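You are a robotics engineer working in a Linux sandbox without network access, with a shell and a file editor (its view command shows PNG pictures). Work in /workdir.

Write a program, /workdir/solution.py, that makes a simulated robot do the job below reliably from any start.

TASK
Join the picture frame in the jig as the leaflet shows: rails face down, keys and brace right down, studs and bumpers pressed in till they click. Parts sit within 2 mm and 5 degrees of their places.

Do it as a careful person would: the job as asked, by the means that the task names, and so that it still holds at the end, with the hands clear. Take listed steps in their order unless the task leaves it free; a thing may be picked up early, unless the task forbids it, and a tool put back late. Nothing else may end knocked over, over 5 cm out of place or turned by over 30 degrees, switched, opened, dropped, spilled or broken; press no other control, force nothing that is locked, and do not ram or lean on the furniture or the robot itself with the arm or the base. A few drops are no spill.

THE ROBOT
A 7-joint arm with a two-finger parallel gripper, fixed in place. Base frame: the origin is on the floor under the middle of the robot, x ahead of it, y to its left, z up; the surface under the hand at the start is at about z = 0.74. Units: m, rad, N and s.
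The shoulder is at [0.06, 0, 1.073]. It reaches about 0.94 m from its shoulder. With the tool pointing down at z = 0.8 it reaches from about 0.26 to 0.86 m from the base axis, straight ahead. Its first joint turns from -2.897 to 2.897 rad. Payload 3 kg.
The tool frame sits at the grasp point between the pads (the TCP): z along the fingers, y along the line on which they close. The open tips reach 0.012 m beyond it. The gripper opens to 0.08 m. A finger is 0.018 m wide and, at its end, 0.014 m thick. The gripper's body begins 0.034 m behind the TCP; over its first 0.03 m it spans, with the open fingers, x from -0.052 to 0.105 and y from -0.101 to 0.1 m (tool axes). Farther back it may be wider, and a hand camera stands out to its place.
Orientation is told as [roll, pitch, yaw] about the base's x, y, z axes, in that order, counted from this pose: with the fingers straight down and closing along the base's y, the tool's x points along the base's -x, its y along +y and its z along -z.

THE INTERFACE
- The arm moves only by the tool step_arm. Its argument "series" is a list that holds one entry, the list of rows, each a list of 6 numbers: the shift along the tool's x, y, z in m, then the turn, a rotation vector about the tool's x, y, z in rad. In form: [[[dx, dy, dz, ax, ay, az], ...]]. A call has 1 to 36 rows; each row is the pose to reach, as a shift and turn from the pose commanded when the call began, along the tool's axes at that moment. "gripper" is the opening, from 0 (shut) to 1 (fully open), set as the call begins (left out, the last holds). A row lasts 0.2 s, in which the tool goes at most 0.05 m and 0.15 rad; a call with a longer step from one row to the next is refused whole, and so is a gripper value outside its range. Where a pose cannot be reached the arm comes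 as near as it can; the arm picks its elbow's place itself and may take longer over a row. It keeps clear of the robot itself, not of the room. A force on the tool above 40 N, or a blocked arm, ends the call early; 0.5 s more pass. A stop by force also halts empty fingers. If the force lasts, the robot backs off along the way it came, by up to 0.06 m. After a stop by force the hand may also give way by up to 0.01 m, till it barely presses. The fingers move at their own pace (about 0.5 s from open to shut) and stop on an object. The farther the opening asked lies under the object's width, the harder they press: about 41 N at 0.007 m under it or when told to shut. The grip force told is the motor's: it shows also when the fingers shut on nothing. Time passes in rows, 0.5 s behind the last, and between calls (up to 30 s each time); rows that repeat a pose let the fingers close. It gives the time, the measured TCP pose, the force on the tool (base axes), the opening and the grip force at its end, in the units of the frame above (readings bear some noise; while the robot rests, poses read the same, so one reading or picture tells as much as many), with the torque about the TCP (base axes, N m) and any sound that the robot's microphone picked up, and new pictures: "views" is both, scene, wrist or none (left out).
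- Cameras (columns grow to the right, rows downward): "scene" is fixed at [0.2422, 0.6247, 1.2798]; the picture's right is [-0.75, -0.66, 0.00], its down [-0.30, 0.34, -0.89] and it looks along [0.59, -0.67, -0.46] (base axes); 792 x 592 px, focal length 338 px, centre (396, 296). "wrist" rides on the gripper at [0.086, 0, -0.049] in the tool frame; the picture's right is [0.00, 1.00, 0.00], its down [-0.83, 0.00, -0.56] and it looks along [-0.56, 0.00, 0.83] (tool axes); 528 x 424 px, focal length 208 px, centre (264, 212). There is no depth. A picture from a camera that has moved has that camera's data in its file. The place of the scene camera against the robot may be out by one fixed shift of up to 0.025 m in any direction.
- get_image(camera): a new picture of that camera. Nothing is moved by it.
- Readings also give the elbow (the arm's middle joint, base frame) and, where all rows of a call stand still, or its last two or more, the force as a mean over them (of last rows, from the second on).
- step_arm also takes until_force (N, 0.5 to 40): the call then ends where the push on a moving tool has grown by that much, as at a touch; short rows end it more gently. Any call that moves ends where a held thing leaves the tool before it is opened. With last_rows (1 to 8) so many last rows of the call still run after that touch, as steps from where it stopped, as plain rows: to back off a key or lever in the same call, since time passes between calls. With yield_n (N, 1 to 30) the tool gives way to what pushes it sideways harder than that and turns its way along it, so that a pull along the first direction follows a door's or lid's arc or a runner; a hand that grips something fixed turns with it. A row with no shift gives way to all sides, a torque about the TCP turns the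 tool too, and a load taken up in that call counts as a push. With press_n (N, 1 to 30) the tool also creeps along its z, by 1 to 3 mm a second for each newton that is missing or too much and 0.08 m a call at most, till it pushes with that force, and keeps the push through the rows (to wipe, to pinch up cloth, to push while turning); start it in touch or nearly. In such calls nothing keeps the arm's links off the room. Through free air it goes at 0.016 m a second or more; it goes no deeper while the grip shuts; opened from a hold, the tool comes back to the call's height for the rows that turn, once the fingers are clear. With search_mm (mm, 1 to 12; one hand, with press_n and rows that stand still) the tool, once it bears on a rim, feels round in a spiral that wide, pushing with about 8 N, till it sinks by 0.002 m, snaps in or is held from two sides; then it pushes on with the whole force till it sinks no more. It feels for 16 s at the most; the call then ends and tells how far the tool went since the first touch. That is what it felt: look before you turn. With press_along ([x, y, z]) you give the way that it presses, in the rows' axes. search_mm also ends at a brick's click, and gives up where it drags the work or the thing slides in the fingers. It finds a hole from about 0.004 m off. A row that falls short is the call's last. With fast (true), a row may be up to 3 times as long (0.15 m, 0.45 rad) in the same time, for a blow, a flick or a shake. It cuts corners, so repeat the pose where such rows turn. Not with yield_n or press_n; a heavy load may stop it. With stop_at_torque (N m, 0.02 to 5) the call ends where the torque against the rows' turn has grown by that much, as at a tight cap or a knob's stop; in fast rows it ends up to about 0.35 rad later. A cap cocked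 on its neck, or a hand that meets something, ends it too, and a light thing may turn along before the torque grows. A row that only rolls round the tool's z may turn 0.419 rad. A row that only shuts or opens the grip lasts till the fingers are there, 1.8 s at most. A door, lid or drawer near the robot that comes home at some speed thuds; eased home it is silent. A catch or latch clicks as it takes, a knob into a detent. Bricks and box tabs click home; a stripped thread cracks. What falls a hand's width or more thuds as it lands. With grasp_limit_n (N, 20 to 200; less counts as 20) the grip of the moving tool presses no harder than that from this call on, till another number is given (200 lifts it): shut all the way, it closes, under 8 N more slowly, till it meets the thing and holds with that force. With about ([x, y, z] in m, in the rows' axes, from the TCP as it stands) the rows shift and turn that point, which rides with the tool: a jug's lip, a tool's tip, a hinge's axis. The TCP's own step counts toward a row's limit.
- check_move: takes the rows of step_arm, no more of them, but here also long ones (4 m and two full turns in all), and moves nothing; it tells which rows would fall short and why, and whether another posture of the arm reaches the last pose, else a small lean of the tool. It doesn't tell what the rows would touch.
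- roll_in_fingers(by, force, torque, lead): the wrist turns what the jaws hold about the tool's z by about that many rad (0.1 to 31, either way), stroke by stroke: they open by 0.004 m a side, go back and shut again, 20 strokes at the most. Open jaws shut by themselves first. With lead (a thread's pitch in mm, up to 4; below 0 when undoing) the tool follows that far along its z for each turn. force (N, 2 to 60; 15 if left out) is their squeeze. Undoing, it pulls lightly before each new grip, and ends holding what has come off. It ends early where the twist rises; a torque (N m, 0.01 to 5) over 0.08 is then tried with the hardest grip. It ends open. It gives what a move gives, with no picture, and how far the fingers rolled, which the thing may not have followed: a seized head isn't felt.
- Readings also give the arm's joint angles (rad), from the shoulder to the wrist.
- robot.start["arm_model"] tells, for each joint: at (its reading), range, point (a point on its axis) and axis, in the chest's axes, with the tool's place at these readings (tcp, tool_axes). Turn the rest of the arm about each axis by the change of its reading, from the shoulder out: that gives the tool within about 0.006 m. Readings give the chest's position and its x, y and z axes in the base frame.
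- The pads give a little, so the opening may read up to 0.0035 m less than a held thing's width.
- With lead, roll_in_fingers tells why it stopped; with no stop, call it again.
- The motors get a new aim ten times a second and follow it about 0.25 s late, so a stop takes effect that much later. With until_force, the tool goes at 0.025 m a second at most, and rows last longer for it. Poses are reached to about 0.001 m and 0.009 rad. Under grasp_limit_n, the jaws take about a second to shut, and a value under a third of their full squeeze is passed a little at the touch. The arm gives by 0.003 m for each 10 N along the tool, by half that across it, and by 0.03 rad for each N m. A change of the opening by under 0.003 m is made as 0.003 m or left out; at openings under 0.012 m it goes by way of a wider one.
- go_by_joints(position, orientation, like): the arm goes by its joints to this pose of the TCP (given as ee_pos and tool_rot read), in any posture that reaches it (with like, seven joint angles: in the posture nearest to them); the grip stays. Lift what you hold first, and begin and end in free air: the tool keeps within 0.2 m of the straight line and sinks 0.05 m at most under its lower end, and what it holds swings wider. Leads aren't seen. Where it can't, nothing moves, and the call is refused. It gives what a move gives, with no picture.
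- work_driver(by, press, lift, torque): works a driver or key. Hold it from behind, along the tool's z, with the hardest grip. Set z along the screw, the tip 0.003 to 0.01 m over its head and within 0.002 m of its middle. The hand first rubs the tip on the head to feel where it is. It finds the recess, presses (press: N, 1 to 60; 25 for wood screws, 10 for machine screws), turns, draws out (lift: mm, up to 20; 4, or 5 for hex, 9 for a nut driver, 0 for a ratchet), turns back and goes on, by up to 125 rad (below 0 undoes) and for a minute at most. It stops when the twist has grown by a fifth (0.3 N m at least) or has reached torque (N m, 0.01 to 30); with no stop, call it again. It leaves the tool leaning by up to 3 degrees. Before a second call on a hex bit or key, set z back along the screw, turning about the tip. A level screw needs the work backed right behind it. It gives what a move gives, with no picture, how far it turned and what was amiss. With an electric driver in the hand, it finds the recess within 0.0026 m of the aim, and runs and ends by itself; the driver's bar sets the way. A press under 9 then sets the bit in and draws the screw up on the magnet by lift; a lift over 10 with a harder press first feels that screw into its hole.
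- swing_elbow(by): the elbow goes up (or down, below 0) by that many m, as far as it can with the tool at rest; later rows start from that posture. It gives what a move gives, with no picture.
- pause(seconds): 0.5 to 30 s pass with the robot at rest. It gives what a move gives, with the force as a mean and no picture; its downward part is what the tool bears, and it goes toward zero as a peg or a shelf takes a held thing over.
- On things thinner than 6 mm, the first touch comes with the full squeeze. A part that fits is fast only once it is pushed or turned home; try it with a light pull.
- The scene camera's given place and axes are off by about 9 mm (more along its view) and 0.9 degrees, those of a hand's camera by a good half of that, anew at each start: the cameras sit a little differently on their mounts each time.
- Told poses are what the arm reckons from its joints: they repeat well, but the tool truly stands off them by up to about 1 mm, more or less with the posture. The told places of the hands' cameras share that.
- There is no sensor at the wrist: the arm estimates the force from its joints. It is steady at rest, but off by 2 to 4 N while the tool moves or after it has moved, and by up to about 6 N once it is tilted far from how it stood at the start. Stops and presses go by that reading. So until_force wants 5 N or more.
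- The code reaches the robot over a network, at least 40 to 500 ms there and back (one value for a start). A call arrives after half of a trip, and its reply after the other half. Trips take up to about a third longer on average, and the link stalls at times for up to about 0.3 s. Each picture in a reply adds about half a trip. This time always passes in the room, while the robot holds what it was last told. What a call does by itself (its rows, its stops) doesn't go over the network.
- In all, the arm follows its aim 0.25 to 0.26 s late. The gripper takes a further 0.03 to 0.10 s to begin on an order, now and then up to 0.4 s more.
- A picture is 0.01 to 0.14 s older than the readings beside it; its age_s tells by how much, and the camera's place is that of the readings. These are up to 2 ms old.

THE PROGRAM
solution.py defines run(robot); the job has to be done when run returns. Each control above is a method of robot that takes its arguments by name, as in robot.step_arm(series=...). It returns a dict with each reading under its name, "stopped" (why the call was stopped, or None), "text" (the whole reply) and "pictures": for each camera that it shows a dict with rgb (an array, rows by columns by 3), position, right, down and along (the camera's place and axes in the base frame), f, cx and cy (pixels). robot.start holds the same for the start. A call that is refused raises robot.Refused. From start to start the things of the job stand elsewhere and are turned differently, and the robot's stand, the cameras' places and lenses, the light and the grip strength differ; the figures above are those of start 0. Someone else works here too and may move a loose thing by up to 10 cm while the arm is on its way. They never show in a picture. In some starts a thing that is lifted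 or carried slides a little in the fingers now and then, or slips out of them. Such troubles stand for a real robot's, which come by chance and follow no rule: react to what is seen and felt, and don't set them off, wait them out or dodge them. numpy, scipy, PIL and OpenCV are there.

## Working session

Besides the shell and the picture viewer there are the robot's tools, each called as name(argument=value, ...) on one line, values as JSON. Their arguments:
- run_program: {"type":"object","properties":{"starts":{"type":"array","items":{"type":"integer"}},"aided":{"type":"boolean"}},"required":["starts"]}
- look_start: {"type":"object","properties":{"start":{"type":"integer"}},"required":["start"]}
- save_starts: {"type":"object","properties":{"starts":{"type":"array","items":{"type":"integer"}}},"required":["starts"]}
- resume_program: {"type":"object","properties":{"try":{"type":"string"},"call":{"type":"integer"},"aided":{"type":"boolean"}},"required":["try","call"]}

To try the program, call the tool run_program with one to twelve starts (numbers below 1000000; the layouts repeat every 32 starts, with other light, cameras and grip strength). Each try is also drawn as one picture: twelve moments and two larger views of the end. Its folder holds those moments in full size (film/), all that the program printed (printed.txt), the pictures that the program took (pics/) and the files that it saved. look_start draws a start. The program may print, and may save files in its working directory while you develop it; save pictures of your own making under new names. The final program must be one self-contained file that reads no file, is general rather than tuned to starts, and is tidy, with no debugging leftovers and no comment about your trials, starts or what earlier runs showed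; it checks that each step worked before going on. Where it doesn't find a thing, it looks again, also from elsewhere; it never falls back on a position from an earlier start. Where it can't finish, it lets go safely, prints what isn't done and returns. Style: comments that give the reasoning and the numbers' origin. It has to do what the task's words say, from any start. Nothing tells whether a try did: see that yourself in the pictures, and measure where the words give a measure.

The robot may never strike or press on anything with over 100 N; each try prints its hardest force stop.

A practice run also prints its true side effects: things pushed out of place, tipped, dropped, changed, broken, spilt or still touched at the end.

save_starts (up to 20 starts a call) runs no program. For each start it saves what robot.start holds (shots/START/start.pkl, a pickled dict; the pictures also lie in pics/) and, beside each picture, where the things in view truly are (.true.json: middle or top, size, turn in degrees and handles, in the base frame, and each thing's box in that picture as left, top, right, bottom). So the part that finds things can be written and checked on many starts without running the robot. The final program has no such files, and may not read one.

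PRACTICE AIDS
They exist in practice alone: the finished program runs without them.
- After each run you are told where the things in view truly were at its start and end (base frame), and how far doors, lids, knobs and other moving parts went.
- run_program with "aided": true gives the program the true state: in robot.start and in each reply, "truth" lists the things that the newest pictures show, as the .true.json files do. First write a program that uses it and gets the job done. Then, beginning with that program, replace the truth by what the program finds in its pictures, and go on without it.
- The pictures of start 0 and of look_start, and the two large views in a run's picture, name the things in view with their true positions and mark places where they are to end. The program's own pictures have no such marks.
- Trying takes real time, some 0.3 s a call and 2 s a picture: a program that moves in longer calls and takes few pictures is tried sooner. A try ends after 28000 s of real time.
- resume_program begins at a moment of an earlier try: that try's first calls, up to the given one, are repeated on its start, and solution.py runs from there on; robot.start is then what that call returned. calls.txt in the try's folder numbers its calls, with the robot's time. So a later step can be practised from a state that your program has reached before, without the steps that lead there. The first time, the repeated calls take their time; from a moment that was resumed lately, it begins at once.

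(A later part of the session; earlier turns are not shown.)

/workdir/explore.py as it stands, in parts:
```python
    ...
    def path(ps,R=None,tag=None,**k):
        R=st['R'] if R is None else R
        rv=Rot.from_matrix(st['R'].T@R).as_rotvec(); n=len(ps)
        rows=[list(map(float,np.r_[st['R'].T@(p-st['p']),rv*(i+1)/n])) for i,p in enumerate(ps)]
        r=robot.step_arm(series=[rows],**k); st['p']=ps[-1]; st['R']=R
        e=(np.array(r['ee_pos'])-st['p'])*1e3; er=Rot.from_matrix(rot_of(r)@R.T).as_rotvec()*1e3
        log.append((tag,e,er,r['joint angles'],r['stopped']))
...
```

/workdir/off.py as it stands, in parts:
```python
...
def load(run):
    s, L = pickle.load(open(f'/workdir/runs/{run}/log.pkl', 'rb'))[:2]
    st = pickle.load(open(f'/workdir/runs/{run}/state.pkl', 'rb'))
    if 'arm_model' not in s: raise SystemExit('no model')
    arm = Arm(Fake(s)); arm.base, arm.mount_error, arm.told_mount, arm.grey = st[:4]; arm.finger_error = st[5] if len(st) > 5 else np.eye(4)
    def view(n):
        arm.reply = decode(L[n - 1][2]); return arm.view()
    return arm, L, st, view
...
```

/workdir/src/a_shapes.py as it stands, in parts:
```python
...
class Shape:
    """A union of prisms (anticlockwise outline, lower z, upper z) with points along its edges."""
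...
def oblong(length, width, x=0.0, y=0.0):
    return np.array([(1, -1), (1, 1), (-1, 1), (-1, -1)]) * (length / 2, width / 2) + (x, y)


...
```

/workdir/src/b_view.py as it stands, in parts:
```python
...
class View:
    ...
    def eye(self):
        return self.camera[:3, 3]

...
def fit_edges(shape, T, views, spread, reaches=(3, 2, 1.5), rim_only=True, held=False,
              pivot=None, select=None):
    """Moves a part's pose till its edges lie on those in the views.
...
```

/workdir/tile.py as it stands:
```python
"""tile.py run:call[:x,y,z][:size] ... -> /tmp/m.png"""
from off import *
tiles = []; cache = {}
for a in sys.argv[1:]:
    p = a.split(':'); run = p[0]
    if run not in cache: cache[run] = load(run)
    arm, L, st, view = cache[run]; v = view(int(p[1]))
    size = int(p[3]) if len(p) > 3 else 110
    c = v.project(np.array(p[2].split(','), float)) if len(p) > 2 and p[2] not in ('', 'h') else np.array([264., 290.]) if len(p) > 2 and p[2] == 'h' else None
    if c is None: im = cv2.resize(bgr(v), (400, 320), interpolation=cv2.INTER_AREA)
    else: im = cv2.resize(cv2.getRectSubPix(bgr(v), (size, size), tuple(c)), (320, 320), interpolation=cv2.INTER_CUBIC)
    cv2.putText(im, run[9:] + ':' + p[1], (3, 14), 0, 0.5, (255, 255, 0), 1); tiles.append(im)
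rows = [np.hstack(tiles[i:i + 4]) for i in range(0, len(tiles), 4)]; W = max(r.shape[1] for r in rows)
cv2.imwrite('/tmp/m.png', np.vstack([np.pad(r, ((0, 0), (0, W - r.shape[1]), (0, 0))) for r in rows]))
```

```bash
cd /workdir; python3 summ.py 015 | awk 'NF' | uniq -f1 | cut -c1-200 | head -70; grep -n -i "force" runs/015_*/notes.txt | grep -v "until_force': [0-9]*} *\[" | grep -v "grew\|has grown" | grep -i "above\|40" | cut -c1-230 | head
```

```text
015_start3 f[ 0.33 0.45 -0.23] #16 board [1.46 1.89] 0.23 0.47 0.68 193 r-0 r3 r-0 r0 ke0 ke1 ke-0 ke6 (s-2  1.96 -0.3 ) br5 (s-7  0.43 -1.03) lay [#212 stud off 4.6 sc -0.20] st4 (s-3  0.44 -0.22) P2
   #269 bumper 0.29 x-0.0 z-0.0 t-0 true x0.6 z0.4 1/0
   bu0 P24T bu0 P24T end#307
015_start8 f[ 0.74 0.81 -0.46] #16 board [1.35 1.62] -0.07 0.45 0.67 270 r-0 r5 r-0 r3 ke-0 ke0 ke5 (s-2 0.19 0.39) ke5 (s-1  1.22 -0.27) br6 (s-8  0.33 -0.6 ) lay [#216 stud off 2.1 sc -0.19] st0 P24
   #234 !the fingers met something beside the stud
   end#332
015_start9 f[ 0.18 0.9 -0.08] #15 board [1.81 1.76] -0.11 0.45 0.68 210 r-0 r5 r-0 r2 ke-0 ke5 (s-2  0.22 -1.9 ) ke-0 ke3 (s-2  0.89 -2.38) br5 (s-8  0.42 -1.  ) lay [#214 stud off 3.8 sc -0.33] st3 (
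   #266 bumper 0.13 x-0.0 z0.0 t0 true x0.8 z0.2 2/0
   bu0 P24T 
   #287 bumper 0.13 x-0.0 z0.0 t0 true x0.7 z-0.6 2/0
   bu0 P24T end#301
015_start10 f[-0.05 0.4 -0.11] #15 board [0.24 1.21] 0.14 0.47 0.64 258 r0 r1 r-0 r0 ke-0 ke-0 
   #137 key 0.65 x0.0 z-0.2 t-4 true x-0.3 z0.6 20/22
   ke6 (s-2 -0.18 -1.18) ke0 br0 lay [#216 stud off 4.3 sc -0.27] st-0 P24T st4 (s-4  1.2  -0.66) P24T bu0 P24T bu-0 P24T end#294
015_start11 f[-0.6 -0.65 -1.15] #15 board [-0.13  6.72] -0.86 0.49 0.51 160 r3 
   #47 !the part slipped out of the fingers
   r0 r0 P30F r0 ke1 ke0 ke-0 ke-0 br0 
   #216 !the fingers met something beside the stud
   lay 
   #225 !the part slipped out of the fingers
   lay 
   #238 !the part slipped out of the fingers
   lay [#262 stud off 4.6 sc -0.26] st4 (s-2  0.91 -0.26) P24T lay [#297 stud off 4.2 sc -0.15] 
   #297 stud 0.73 x-0.0 z4.2 t0 true x2.3 z4.4 38/40
   st5 (s1 1.76 0.04) [#307 stud off 5.2 sc -0.25] 
   #307 !the stud does not sit right
   [#308 stud off 5.6 sc -0.20] lay [#332 stud off 4.3 sc -0.17] st-1 P24T bu-0 P24T 
   #370 !there is no room or reach for taking the bumper
   end#403
015_start27 f[-0.35 -0.13 -0.4 ] #16 board [-1.21  1.14] 0.13 0.48 0.57 245 r-0 r0 r0 r-0 ke0 
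   #117 !the part slipped out of the fingers
   [#128 key off 0.0 sc 0.29] ke1 
   #142 !the key is not where it was
   [#153 key off 0.0 sc 0.25] ke-0 ke-0 lay br-0 lay 
   #229 !the part slipped out of the fingers
   lay 
   #240 !the part slipped out of the fingers
   [#251 stud off 3.8 sc -0.21] st-0 P24T lay [#285 stud off 4.3 sc -0.15] st5 (s-1 -0.14 -1.66) P24T bu-1 P24T bu-0 P24T end#347
015_start28 f[-0.13 -0.96 -0.89] #15 board [0.53 1.44] -0.13 0.48 0.56 216 r2 r0 P30F r1 P30F r0 P30F ke0 ke0 P30F 
   #144 key 0.80 x0.0 z-0.7 t0 true x-1.1 z1.7 20/20
   ke6 (s-0 -1.15 -1.1 ) P30F 
   #170 !the jig has moved
   lay [#183 key off 0.0 sc 0.35] ke-1 P30F br-0 lay [#242 stud off 4.5 sc -0.25] st5 (s-3 -2.83  1.57) P24T lay [#274 stud off 4.2 sc -0.16] st-0 P24T bu-1 P24T 
   #315 bumper 0.20 x-0.0 z-0.0 t-0 true x-0.8 z-0.0 1/0
   #316 bumper 0.19 x0.0 z0.0 t0 true x-0.4 z-0.5 1/0
   bu-0 P24T end#330
015_start29 f[-0.8 -0.18 -0.88] #15 board [-1.14  1.51] -0.04 0.46 0.66 253 r0 
   #41 !the part slipped out of the fingers
   r0 
   #65 !the short rail is not where it was
   #77 short 0.05 x-0.0 z0.0 t-0 true x-1.6 z1.4 0/0
   r4 P30F r0 ke6 (s-2 -0.12 -0.94) ke-0 ke6 (s-1 -0.73 -2.84) ke0 lay br6 (s-8 -0.21 -0.31) lay [#253 stud off 4.3 sc -0.27] st0 P24T lay [#287 stud off 4.2 sc -0.18] st4 (s-3 -0.33 -0.66) P24T bu-1 
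runs/015_start10/notes.txt:309:#127   run 15 [ 99. -69.  42.] -> [ 98.56 -68.67  45.14] [-0.40 -0.20 2.80] 0.00 {'until_force': 6} stopped in row 15: the force on the tool changed b []
runs/015_start10/notes.txt:358:#149   run 15 [99. 69. 42.] -> [98.9  69.23 44.91] [-0.40 0.30 3.00] 0.00 {'until_force': 6} stopped in row 15: the force on the tool changed b []
runs/015_start10/notes.txt:405:#170   run 15 [-99.  69.  42.] -> [-99.81  69.44  44.85] [0.40 1.50 1.10] 0.00 {'until_force': 6} stopped in row 15: the force on the tool changed b []
runs/015_start10/notes.txt:563:#242   run 7 [108.94   2.38  52.27] -> [108.93   1.92  56.33] [1.00 -1.50 1.70] 14.40 {'until_force': 7} stopped in row 7: the force on the tool changed by []
runs/015_start10/notes.txt:614:#266   run 13 [-62.  -71.5  53.6] -> [-61.64 -71.18  58.21] [-0.50 0.40 1.50] 0.00 {'until_force': 6} stopped in row 12: the force on the tool changed b []
runs/015_start11/notes.txt:115:#37   run 14 [  1.3  -78.21  42.  ] -> [  1.69 -77.95  45.29] [0.70 0.40 -0.50] 0.00 {'until_force': 6} stopped in row 14: the force on the tool changed b []
runs/015_start11/notes.txt:257:#104   run 13 [101.72  -5.19  42.  ] -> [101.96  -5.08  45.4 ] [2.00 0.90 -0.40] 0.00 {'until_force': 6} stopped in row 13: the force on the tool changed b []
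runs/015_start11/notes.txt:632:#268   run 7 [-99.05   0.63  51.27] -> [-99.44   0.85  55.61] [3.10 1.80 -2.10] 14.40 {'until_force': 7} stopped in row 5: the force on the tool changed by []
runs/015_start11/notes.txt:639:#273   run 12 [-101.26   -8.24   58.  ] -> [-101.29   -8.43   62.62] [1.30 -0.30 -0.40] 0.00 {'until_force': 6} stopped in row 11: the force on the tool changed b []
runs/015_start11/notes.txt:667:#285   run 9 [250.   -19.75  13.2 ] -> [249.9  -19.62  24.96] [1.40 -0.10 1.10] 14.80 {'until_force': 6} stopped in row 4: the force on the tool changed by []
```

```bash
cd /workdir; python3 - <<'E'
import pickle,glob
for run in ['015_start8','015_start10','015_start29']:
    L=pickle.load(open(f'runs/{run}/log.pkl','rb'))[1]
    for n,(fn,k,r) in enumerate(L,1):
        s=r.get('stopped') or ''
        if s and 'changed by' not in s and 'sank' not in s and 'left the' not in s: print(run,n,{a:b for a,b in k.items() if a not in('series','press_along')},s[:150])
E
sed -n '/^#228 /,/^#235 /p' runs/015_start8/notes.txt | cut -c1-200 | grep -v "  fit"; echo; sed -n '/^#225 /,/^#230 /p' runs/015_start27/notes.txt | cut -c1-200 | grep -v "  fit"
```

```text
015_start8 323 {'views': 'none', 'until_force': 8} stopped in row 7: the force on the tool passed its limit at 40 N (the readings are from after the stop); the commanded pose is now the measured one
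015_start10 256 {'views': 'none', 'gripper': 0.0} stopped in row 1: the force on the tool passed its limit at 40 N (the readings are from after the stop); the commanded pose is now the measured one
015_start29 88 {'views': 'none', 'press_n': 30} stopped in row 3: the force on the tool passed its limit at 40 N (the readings are from after the stop); the commanded pose is now the measured one
#228   run 5 [-96.68  81.36  84.08] -> [-96.24  81.19  83.43] [0.10 1.50 0.40] 80.10 {'gripper': 1.0}  []
#228   jig [-0.29  0.5 ] -0.03 1.00 20
#228 SEATED stud [-0.46  0.77 -0.01] [-0.    0.02  0.  ] 0.71
#228 checkpoint
#228 hold stud indirect [-7.    0.    5.73] yaw 27.06 tilt 0.00 open 29.60 cost 1.36
#229   run 14 [356.96 -51.8   61.66] -> [357.55 -50.31  60.87] [0.40 1.70 -0.60] 80.10 {'gripper': 1.0}  []
#229 relocate stud [ 345.3  -132.46    7.77] -> stud [ 344.77 -132.34    7.77] -95.62 up 0.000 0.73
#229 hold stud indirect [-7.   -0.    5.73] yaw 26.63 tilt 0.00 open 29.60 cost 1.36
#230   run 4 [ 345.25 -127.06   43.5 ] -> [ 344.75 -127.38   43.75] [0.10 0.60 0.50] 80.10 {}  []
#230 relocate stud [ 344.77 -132.34    7.77] -> stud [ 344.72 -132.39    8.21] 84.73 up -0.001 0.73
#230 hold stud indirect [-7.   0.   5.7] yaw 27.30 tilt 0.00 open 29.60 cost 1.36
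#231   run 1 [ 344.75 -127.38   43.75] -> [ 344.68 -127.31   43.65] [0.10 0.70 0.40] 29.30 {'gripper': 0.36999999999311584}  []
#232   run 2 [ 345.14 -127.11   36.56] -> [ 344.7  -127.19   36.25] [-0.60 -0.60 0.90] 29.30 {}  []
#233   run 9 [ 345.14 -127.11   13.9 ] -> [ 346.12 -126.36   24.35] [-0.90 1.20 1.60] 29.30 {'until_force': 8} stopped in row 8: the force on the tool changed by []
#234   run 1 [ 345.14 -127.11   36.56] -> [ 344.56 -128.04   35.95] [-0.90 -0.30 -1.10] 29.30 {}  []
#234 MISHAP the fingers met something beside the stud
#234 checkpoint
#235   run 2 [ 344.56 -128.04   80.  ] -> [ 344.67 -128.13   79.85] [0.90 0.50 -0.70] 29.30 {}  []

#225   run 2 [ 294.85 -114.87   36.72] -> [ 294.72 -114.9    36.99] [0.60 -1.10 -0.20] 40.00 {}  []
#226   run 10 [ 294.85 -114.87   13.5 ] -> [ 295.32 -114.94   13.49] [1.20 -1.40 0.60] 40.00 {'until_force': 8}  []
#227   run 4 [ 295.32 -114.94   13.49] -> [ 295.32 -114.94   13.49] [1.00 -1.40 0.60] 24.80 {'gripper': 0.0}  []
#227 grip 24.80 26.51 39.40 [ 0.4  -0.25  0.01 -0.    0.   -0.01]
#228   run 2 [ 295.32 -114.94   25.49] -> [ 295.42 -115.07   25.19] [0.30 -1.40 -1.70] 24.80 {}  []
#228 checkpoint
#228 lay down stud True [299.25 -19.83  13.79] -11.69 0.00
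#229   run 15 [299.25 -19.83  25.79] -> [298.88 -19.03  27.77] [0.70 0.90 2.00] 0.00 {} stopped in row 15: the held thing left the tool; t []
#229 MISHAP the part slipped out of the fingers
#229 checkpoint
#230   run 2 [298.88 -19.03  80.  ] -> [298.98 -19.68  79.67] [0.40 -0.70 -0.70] 0.00 {}  []
```

```bash
cd /workdir; sed -n '/^#252 /,/^#258 /p' runs/015_start10/notes.txt | cut -c1-170 | grep -v "  fit"; echo; sed -n '/^#77 /,/^#90 /p' runs/015_start29/notes.txt | cut -c1-170 | grep -v "  fit"; echo;  grep -E "^#(22[2-5]|23[5-8]) " runs/015_start11/notes.txt | grep -E "grip|hold|left the" | cut -c1-150; grep -E "^#(23[6-9]|240) " runs/015_start27/notes.txt | grep -E "grip|hold|left the" | cut -c1-150
python3 - <<'E'
import sys; sys.path.insert(0,'/workdir')
from off import *
arm,L,st,view=load('015_start8')
vs=[view(n) for n in range(10,230) if L[n-1][2].get('pictures')]
for nm,(l,w,x,y,h) in dict(block=(60,190,385,-20,12),h1=(90,36,235,-90,14),h2=(90,36,-240,-90,14)).items():
    sh=Shape([(oblong(l,w,x,y),0,h)],spacing=3)
    near=[v for v in vs if np.hypot(v.eye[0]-x,v.eye[1]-y)<170 and v.eye[2]<200]
    out=[]
    for ax,sg in ((0,1),(0,-1),(1,1),(1,-1)):
        sel=sh.other[:,ax]*sg>.9
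        sp=np.full(6,1e-4); sp[ax]=5
        T,f,c=fit_edges(sh,np.eye(4),near,sp,(12,8,4,2),select=sel)
        out.append('%.1f(%.1f,%d)'%((x,y)[ax]+sg*(l,w)[ax]/2+T[ax,3],f,c))
    print(nm,len(near),out)
E
python3 tile.py 015_start8:229:350,-125,8:200 015_start8:230:350,-125,8:240 015_start29:77 015_start29:90
```

```text
#252   run 5 [-232.78 -170.58   44.37] -> [-233.31 -170.22   44.8 ] [0.20 1.80 2.80] 80.00 {}  []
#252 relocate bumper [-232.78 -170.58    1.07] -> bumper [-232.74 -170.61    0.54] -0.00 up 1.000 0.85
#252 hold bumper direct [0. 0. 3.] yaw 10.01 tilt 0.00 open 31.91 cost 0.82
#253   run 1 [-233.31 -170.22   44.8 ] -> [-233.31 -170.12   44.9 ] [0.20 1.80 2.80] 31.70 {'gripper': 0.3988132567746881}  []
#254   run 2 [-232.74 -170.61   32.47] -> [-231.5  -170.82   32.5 ] [-1.40 0.00 1.30] 31.70 {}  []
#255   run 8 [-232.74 -170.61   13.84] -> [-233.39 -170.83   13.7 ] [-0.50 -2.20 0.80] 31.70 {'until_force': 8}  []
#256   run 4 [-233.39 -170.83   13.7 ] -> [-234.   -168.43   20.5 ] [2.20 1.90 6.80] 14.10 {'gripper': 0.0} stopped in row 1: the force on the tool passed its []
#256 grip 14.10 17.91 44.30 [-2.52 -0.   -6.65  0.   -0.01  0.  ]
#257   run 4 [-234.   -168.43   32.5 ] -> [-233.1  -169.22   30.3 ] [1.70 -0.70 1.60] 14.10 {}  []
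#257   held [0.46 0.45 0.4 ] 0
#257 in hand bumper 0.46 [-0. -0. -0.] [0. 0. 0.] [TRUE [-0.2 -1.1 -1.2] tilt 10 vs 0]
#258   run 11 [-86.07   7.91  76.28] -> [-86.71   7.97  76.77] [1.00 0.60 2.00] 14.10 {}  []

#77   run 5 [-195.18   31.29   33.59] -> [-195.17   31.31   33.29] [-2.20 1.30 -3.00] 26.60 {}  []
#77   held [0.05 0.16 0.28] 0
#77 in hand short rail 0.05 [-0. -0.  0.] [-0. -0.  0.] [TRUE [-1.6 -2.1  1.4] tilt 0 vs 0]
#78   run 28 [-101.5    -0.05   60.24] -> [-101.96    0.32   60.62] [-1.60 0.80 -2.20] 26.60 {}  []
#78   held [0.58 0.63 0.64] 0
#78 in hand short rail 0.58 [-0.  0. -0.] [ 0. -0.  0.] [TRUE [-1.6 -2.5  1.9] tilt 1 vs 0]
#78   jig [-0.46 -0.16] 0.04 1.00 34
#79   run 2 [-105.5    -0.05   60.24] -> [-105.75   -0.88   60.32] [-2.00 0.20 -2.90] 26.60 {}  []
#80   run 8 [-105.5    -0.05   44.74] -> [-104.47    0.2    44.72] [-1.00 -0.40 -0.40] 26.60 {'until_force': 8}  []
#81   run 3 [-101.5    -0.05   44.74] -> [-102.58    0.4    44.22] [-1.20 0.80 -1.80] 26.60 {'until_force': 10}  []
#82   run 9 [-101.5    -0.05   31.74] -> [-101.59   -0.92   36.91] [-3.90 2.40 1.40] 26.60 {'until_force': 10} stopped in row 9: the force on the tool changed by []
#82 rail at [ 0.87 -0.09  3.68  0.   -0.    0.  ] [-3.90 2.40 1.40]
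#83   run 4 [-101.59   -0.92   36.91] -> [-101.29    0.18   36.91] [-1.20 1.20 -1.10] 34.70 {'gripper': 0.43249999999999994}  []
#84   run 3 [-101.29    0.18   61.91] -> [-101.15    0.23   61.51] [-2.10 -0.40 -1.10] 34.70 {}  []
#85   run 1 [-101.5    0.    62. ] -> [-101.15    0.23   61.61] [-2.00 -0.20 -1.00] 0.00 {'gripper': 0.0}  []
#86   run 14 [-101.5    0.    42. ] -> [-101.57   -0.3    48.72] [-2.80 0.20 1.10] 0.00 {'until_force': 6} stopped in row 12: the force on the tool changed b []
#86 touch 3.72
#87   run 10 [-101.57   -0.3    48.72] -> [-101.77   -0.11   47.72] [-9.80 0.20 16.00] 0.00 {'press_n': 15}  []
#87 pressed 15 2.72 [-9.80 0.20 16.00] False
#88   run 10 [-101.77   -0.11   47.72] -> [-102.07    0.19   45.42] [-2.30 1.50 -0.60] 0.00 {'press_n': 30} stopped in row 3: the force on the tool passed its []
#88 pressed 30 0.42 [-2.30 1.50 -0.60] False
#89   run 6 [-102.07    0.19   75.42] -> [-101.93    0.14   74.32] [-1.00 0.60 -1.00] 0.00 {}  []
#90   run 5 [-90.53  79.19  85.  ] -> [-90.83  79.37  85.56] [-2.80 0.50 -0.10] 80.10 {'gripper': 1.0}  []

#223   run 4 [ 159.38 -181.      5.35] -> [ 159.48 -181.      5.35] [1.20 0.90 -0.40] 15.20 {'gripper': 0.0}  []
#223 grip 15.20 15.60 27.60 [-0.16 -0.36 -0.56 -0.   -0.    0.  ]
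#225   run 24 [205.13 -20.    26.37] -> [ 180.59 -104.92   46.74] [0.40 0.70 -0.20] 0.00 {} stopped in row 12: the held thing left the tool; t []
#236   run 4 [ 178.26 -119.83   17.3 ] -> [ 178.27 -119.93   17.  ] [1.10 0.30 -1.80] 14.80 {'gripper': 0.0}  []
#236 grip 14.80 15.41 27.00 [-0.35  0.02  0.28 -0.    0.    0.  ]
#238   run 30 [231.69 -49.12  52.  ] -> [208.43 -79.71  51.86] [0.50 1.30 -1.70] 0.00 {} stopped in row 18: the held thing left the tool; t []
#238   run 4 [ 259.3  -121.75   12.77] -> [ 259.3  -121.65   12.77] [1.10 -1.00 2.10] 14.80 {'gripper': 0.0}  []
#238 grip 14.80 15.60 39.90 [ 0.03  0.22  0.73 -0.    0.    0.  ]
#240   run 5 [250.   -20.74  25.5 ] -> [252.2  -41.26  42.91] [1.10 -1.50 -0.20] 0.00 {} stopped in row 4: the held thing left the tool; th []
block 18 ['414.6(1.0,424)', '354.9(1.0,367)', '79.6(0.9,238)', '-120.1(1.0,86)']
h1 25 ['279.6(1.0,50)', '189.7(0.9,56)', '-72.3(1.0,136)', '-108.1(1.0,95)']
h2 12 ['-195.2(1.0,31)', '-285.4(1.0,41)', '-71.7(0.8,68)', '-107.4(1.0,27)']
```

View /tmp/m.png

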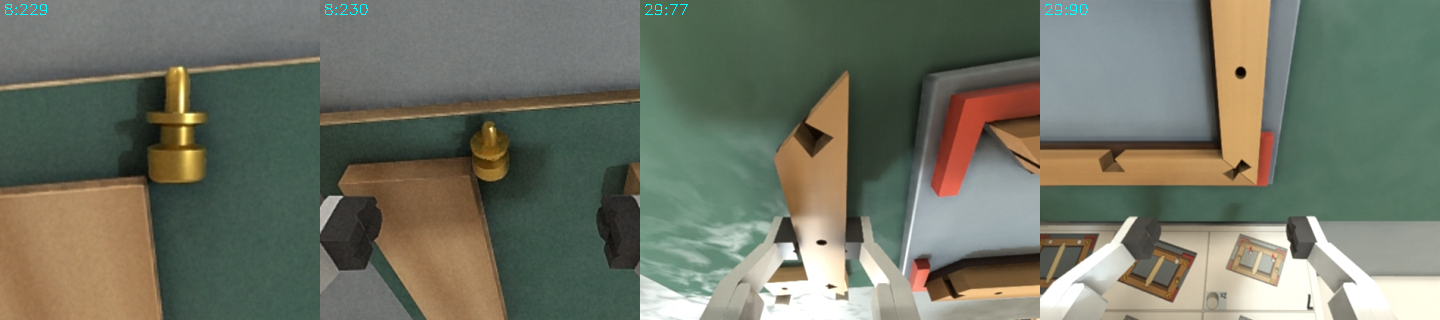

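```bash
cd /workdir && ls && wc -l src/*.py && cat src/a_shapes.py
```

```text
__pycache__
build.sh
cal0.npy
cal0.py
cal0b.npy
cal1.py
d0
data0.pkl
dump2.py
ed.py
explore.py
fitgeo.py
geo.py
lib0.py
mont.py
off.py
pics
resume.py
runs
shots
solution.py
src
start0
summ.py
t_cal.py
t_cal2.py
t_cal3.py
t_close.py
t_dims.py
t_find.py
t_fing.py
t_hist.py
t_inhand.py
t_jig.py
t_leaf.py
t_leaf2.py
t_plan.py
t_push.py
t_small.py
t_small2.py
t_small3.py
t_tint.py
t_txt.py
tile.py
   232 src/a_shapes.py
   282 src/b_view.py
   192 src/c_arm.py
   168 src/d_jig.py
    62 src/dev.py
   304 src/e_find.py
   258 src/f_plan.py
   496 src/g_job.py
    20 src/x_collect.py
    41 src/x_touch.py
  2055 total
"""Joins the picture frame in the jig, in the leaflet's order: long rails, short rails,
keys, brace, studs, bumpers.

Lengths are in mm.  Once the jig is found, all poses are 4x4 matrices in the jig's frame:
origin under its middle on the green board, x along its long side, y away from the robot.
"""
import itertools

import cv2
import numpy as np
from scipy import ndimage, optimize
from scipy.spatial.transform import Rotation

PI = np.pi
UP = np.array([0.0, 0.0, 1.0])


# ---------------------------------------------------------------- poses

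def pose(x=0.0, y=0.0, z=0.0, turn=(0.0, 0.0, 0.0)):
    T = np.eye(4)
    T[:3, :3] = cv2.Rodrigues(np.array(turn, float))[0]
    T[:3, 3] = x, y, z
    return T


def flat(x, y, z, yaw):
    return pose(x, y, z, (0, 0, yaw))


def pitched(angle):
    return pose(turn=(0, angle, 0))


def twist(T):
    """Shift and rotation vector of a pose."""
    return np.r_[T[:3, 3], Rotation.from_matrix(T[:3, :3]).as_rotvec()]


def untwist(t):
    return pose(*t[:3], t[3:6])


inv = np.linalg.inv


def apply(T, points):
    return np.asarray(points, float) @ T[:3, :3].T + T[:3, 3]


def raised(T, dz):
    return pose(z=dz) @ T


def heading(T):
    return np.arctan2(T[1, 0], T[0, 0])


def apart(A, B):
    """Horizontal distance between two poses."""
    return np.hypot(*(A[:2, 3] - B[:2, 3]))


def wrap(angle, low=-PI):
    return (angle - low) % (2 * PI) + low


def ramp(value, zero, one):
    return np.clip((value - zero) / (one - zero), 0, 1)


# ---------------------------------------------------------------- the parts

class Shape:
    """A union of prisms (anticlockwise outline, lower z, upper z) with points along its edges."""

    def __init__(self, prisms, holes=(), spacing=1.5):
        self.prisms = [(np.array(o, float), z0, z1) for o, z0, z1 in prisms]
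        self.holes = list(holes)
        self.corners = [np.vstack([np.c_[o, np.full(len(o), z)] for z in (z0, z1)])
                        for o, z0, z1 in self.prisms]
        self.vertices = np.vstack(self.corners)
        self.low, self.high = self.vertices.min(0), self.vertices.max(0)
        self.middle = np.array([0, 0, (self.low[2] + self.high[2]) / 2])
        self.long = self.high[0] > 50
        self.round = len(self.prisms[0][0]) == len(circle(1))
        rows = []
        for k, (outline, z0, z1) in enumerate(self.prisms):
            rows += self._edge_rows(outline, z0, z1, spacing, k == 0)
        for x, y in self.holes:
            rows += [r for r in self._edge_rows(circle(HOLE_R, 16)[::-1] + (x, y), -9, 0, 9, True)
                     if r[-1]]
        # Each point has its tangent, the normals of the two faces that meet there, and the
        # way across the second face.  `rim` marks the outline of the top face.
        self.points, self.tangents, self.normal, self.other, self.across, self.rim = (
            np.array(column) for column in zip(*rows))

    @staticmethod
    def _edge_rows(outline, z0, z1, spacing, is_top):
        ring = np.c_[outline, np.zeros(len(outline))]
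        sides = np.roll(ring, -1, 0) - ring
        lengths = np.linalg.norm(sides, axis=1)
        normals = np.cross(sides / lengths[:, None], UP)
        rows = []
        for i, (start, side, length) in enumerate(zip(ring, sides, lengths)):
            # Long straight sides get fewer points, so that the short ones count in a fit.
            count = int(np.clip(length / spacing - 1, 1, 6 + length / 6))
            for s in np.arange(1, count + 1) / (count + 1):
                for z, sign in ((z1, 1), (z0, -1)):
                    rows.append((start + s * side + z * UP, side / length, sign * UP, normals[i],
                                 -sign * (z1 - z0) * UP, is_top and sign > 0))
            count = int(np.clip((z1 - z0) / spacing - 1, 1, 5))
            for s in np.arange(1, count + 1) / (count + 1):
                rows.append((start + (z0 + s * (z1 - z0)) * UP, UP, normals[i - 1], normals[i],
                             0 * UP, False))
        return rows

    def paint(self, mask, k, uv):
        """Fills the region that prism k covers, given its corners' places in the mask."""
        uv, n = np.rint(np.clip(uv, -1e4, 1e4) * 16).astype(np.int32), len(self.prisms[k][0])
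        if self.round:
            faces = [cv2.convexHull(uv)]
        else:
            faces = [uv[:n], uv[n:]] + [uv[[i, (i + 1) % n, (i + 1) % n + n, i + n]] for i in range(n)]
        for face in faces:
            cv2.fillPoly(mask, [face], 255, shift=4)
        return mask

    def contains(self, points):
        found = np.zeros(points.shape[:-1], bool)
        for outline, z0, z1 in self.prisms:
            level = (points[..., 2] > z0) & (points[..., 2] < z1)
            x, y = points[level][:, :1], points[level][:, 1:2]
            (ax, ay), (bx, by) = outline.T, np.roll(outline, 1, 0).T
            crossed = ((ay > y) != (by > y)) & (x < ax + (y - ay) * (bx - ax) / (by - ay + 1e-12))
            found[level] |= crossed.sum(1) % 2 == 1
        return found


def circle(radius, count=20):
    angles = np.arange(count) * 2 * PI / count
    return radius * np.c_[np.cos(angles), np.sin(angles)]


def oblong(length, width, x=0.0, y=0.0):
    return np.array([(1, -1), (1, 1), (-1, 1), (-1, -1)]) * (length / 2, width / 2) + (x, y)


def rail_shape(half, brace_pocket, holes):
    """Back up, y toward the middle of the frame: a back of 27 x 14 on a face of 32 x 7."""
    along, inward = np.array([-1, 1]) / 2 ** 0.5, np.array([-1, -1]) / 2 ** 0.5
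    neck = np.array([half - 16, 2.5])
    right = [(half, -13.5), neck - 3.3 * along, neck - 5.83 * along + 10.3 * inward,
             neck + 5.83 * along + 10.3 * inward, neck + 3.3 * along, (half - 27, 13.5)]
    if brace_pocket:
        right += [(6.35, 13.5), (9.35, 0.7)]
    right = np.array(right)
    face = [(half, -13.5), (half - 32, 18.5), (32 - half, 18.5), (-half, -13.5)]
    return Shape([(np.vstack([right, right[::-1] * (-1, 1)]), -14, 0), (face, -21, -14)], holes)


def corner_outline(sx, sy):
    outline = np.array([(127.4, 97.4), (75.4, 97.4), (75.4, 87.4), (117.4, 87.4), (117.4, 45.4),
                        (127.4, 45.4)]) * (sx, sy)
    return outline[::sx * sy]


# Sizes as measured in calibrated hand-camera pictures.  A part's origin is the middle of the
# face that ends up on top.
HOLE_R = 3.1
BRACE_END = np.array([(57.6, -11), (57.6, -6.05), (70.5, -9.05), (70.5, 9.05), (57.6, 6.05),
                      (57.6, 11)])
SHAPES = {
    "bottom rail": rail_shape(115, True, [(-62, 0), (62, 0)]),
    "plain rail": rail_shape(115, True, []),
    "short rail": rail_shape(85, False, [(0, 0)]),
    "key": Shape([([(10, -5.5), (10, 5.5), (0, 3), (-10, 5.5), (-10, -5.5), (0, -3)], -14, 0)]),
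    "brace": Shape([(np.vstack([BRACE_END, -BRACE_END]), -14, 0)]),
    "stud": Shape([(circle(7.8), -7.8, 0), (circle(4.4), -13.3, -7.8), (circle(7.8), -16, -13.3),
                   (circle(2.8, 12), -24.6, -16)]),
    "bumper": Shape([(circle(9), -11.6, 0), (circle(2.8, 12), -20.6, -11.6)]),
}
PARTS = tuple(SHAPES)
LONG_RAILS = ("plain rail", "bottom rail")
MATERIAL = {"key": "yellow", "stud": "yellow", "bumper": "white"}

# Heights over the green board.
TABLE_Z, PLATE_Z, CORNER_Z, FRAME_Z, HOLDER_Z = -9.0, 12.0, 21.0, 33.0, 14.0
BOARD = Shape([(oblong(880, 330, 0, 20), TABLE_Z, 0)], spacing=20)
CORNER_SIGNS = [(-1, -1), (1, -1), (1, 1), (-1, 1)]
CORNERS = [Shape([(corner_outline(*signs), PLATE_Z, CORNER_Z)], spacing=3) for signs in CORNER_SIGNS]
SHAPES["jig"] = Shape([corner.prisms[0] for corner in CORNERS] + [(oblong(270, 210), 0, PLATE_Z)], spacing=3)
# The two holders for studs and bumpers, and the block for the keys.
BLOCKS = Shape([(oblong(90, 36, 235, -90), 0, HOLDER_Z), (oblong(90, 36, -240, -90), 0, HOLDER_Z),
                (oblong(60, 190, 385, -20), 0, 12)], spacing=99)
HOLDER_HOLES = [(210, -90), (260, -90), (-215, -90), (-265, -90)]
# The leaflet is a wedge behind the jig: y of its foot, half its width, its slope, its height.
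LEAFLET_Y, LEAFLET_X, LEAFLET_SLOPE, LEAFLET_Z = 192.0, 210.0, 1.4, 256.0
LEAFLET = np.array([(side * LEAFLET_X, y, z) for side in (-1, 1) for y, z in
                    ((LEAFLET_Y, TABLE_Z), (390, TABLE_Z), (380, LEAFLET_Z))])


def hand_boxes(opening):
    """Lower and upper corners of boxes round the fingers, in the tool's frame."""
    boxes = []
    for side in (-1, 1):
        for x, inner, outer, z0, z1 in ((9, 0, 14.5, -6, 12.3), (10, 4, 21, -16, -6),
                                        (10.5, 4, 27, -40, -16)):
            y0, y1 = sorted((side * (opening / 2 + inner), side * (opening / 2 + outer)))
            boxes.append(((-x, y0, z0), (x, y1, z1)))
    return np.array(boxes + [((-24, -101, -100), (24, 101, -34))], float)


def box_corners(low, high):
    return np.array(list(itertools.product(*zip(low, high))), float)


def box_points(low, high, spacing):
    """Points over the faces of a box."""
    grid = np.array(list(itertools.product(*(np.linspace(a, b, int(abs(b - a) / spacing) + 2)
                                             for a, b in zip(low, high)))))
    return grid[np.any((grid == low) | (grid == high), 1)]


FINGER = np.vstack([box_points(low, high, spacing)
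                    for (low, high), spacing in zip(hand_boxes(0)[3:6], (2.5, 5, 6))])
# The gripper's body, the housing behind it, the camera and the wrist.  The sizes are those
# given, with the corners that come down first on a tilted hand.
HAND_BODY = np.vstack([box_points(*box) for box in (
    ((-24, -101, -44), (24, 101, -34), 8), ((-52, -101, -60), (-24, 101, -45), 9),
    ((60, -16, -60), (97, 16, -49), 8), ((97, -16, -75), (106, 16, -60), 8),
    ((-55, -101, -100), (35, 101, -75), 25), ((-75, -75, -260), (75, 75, -120), 40))])
```

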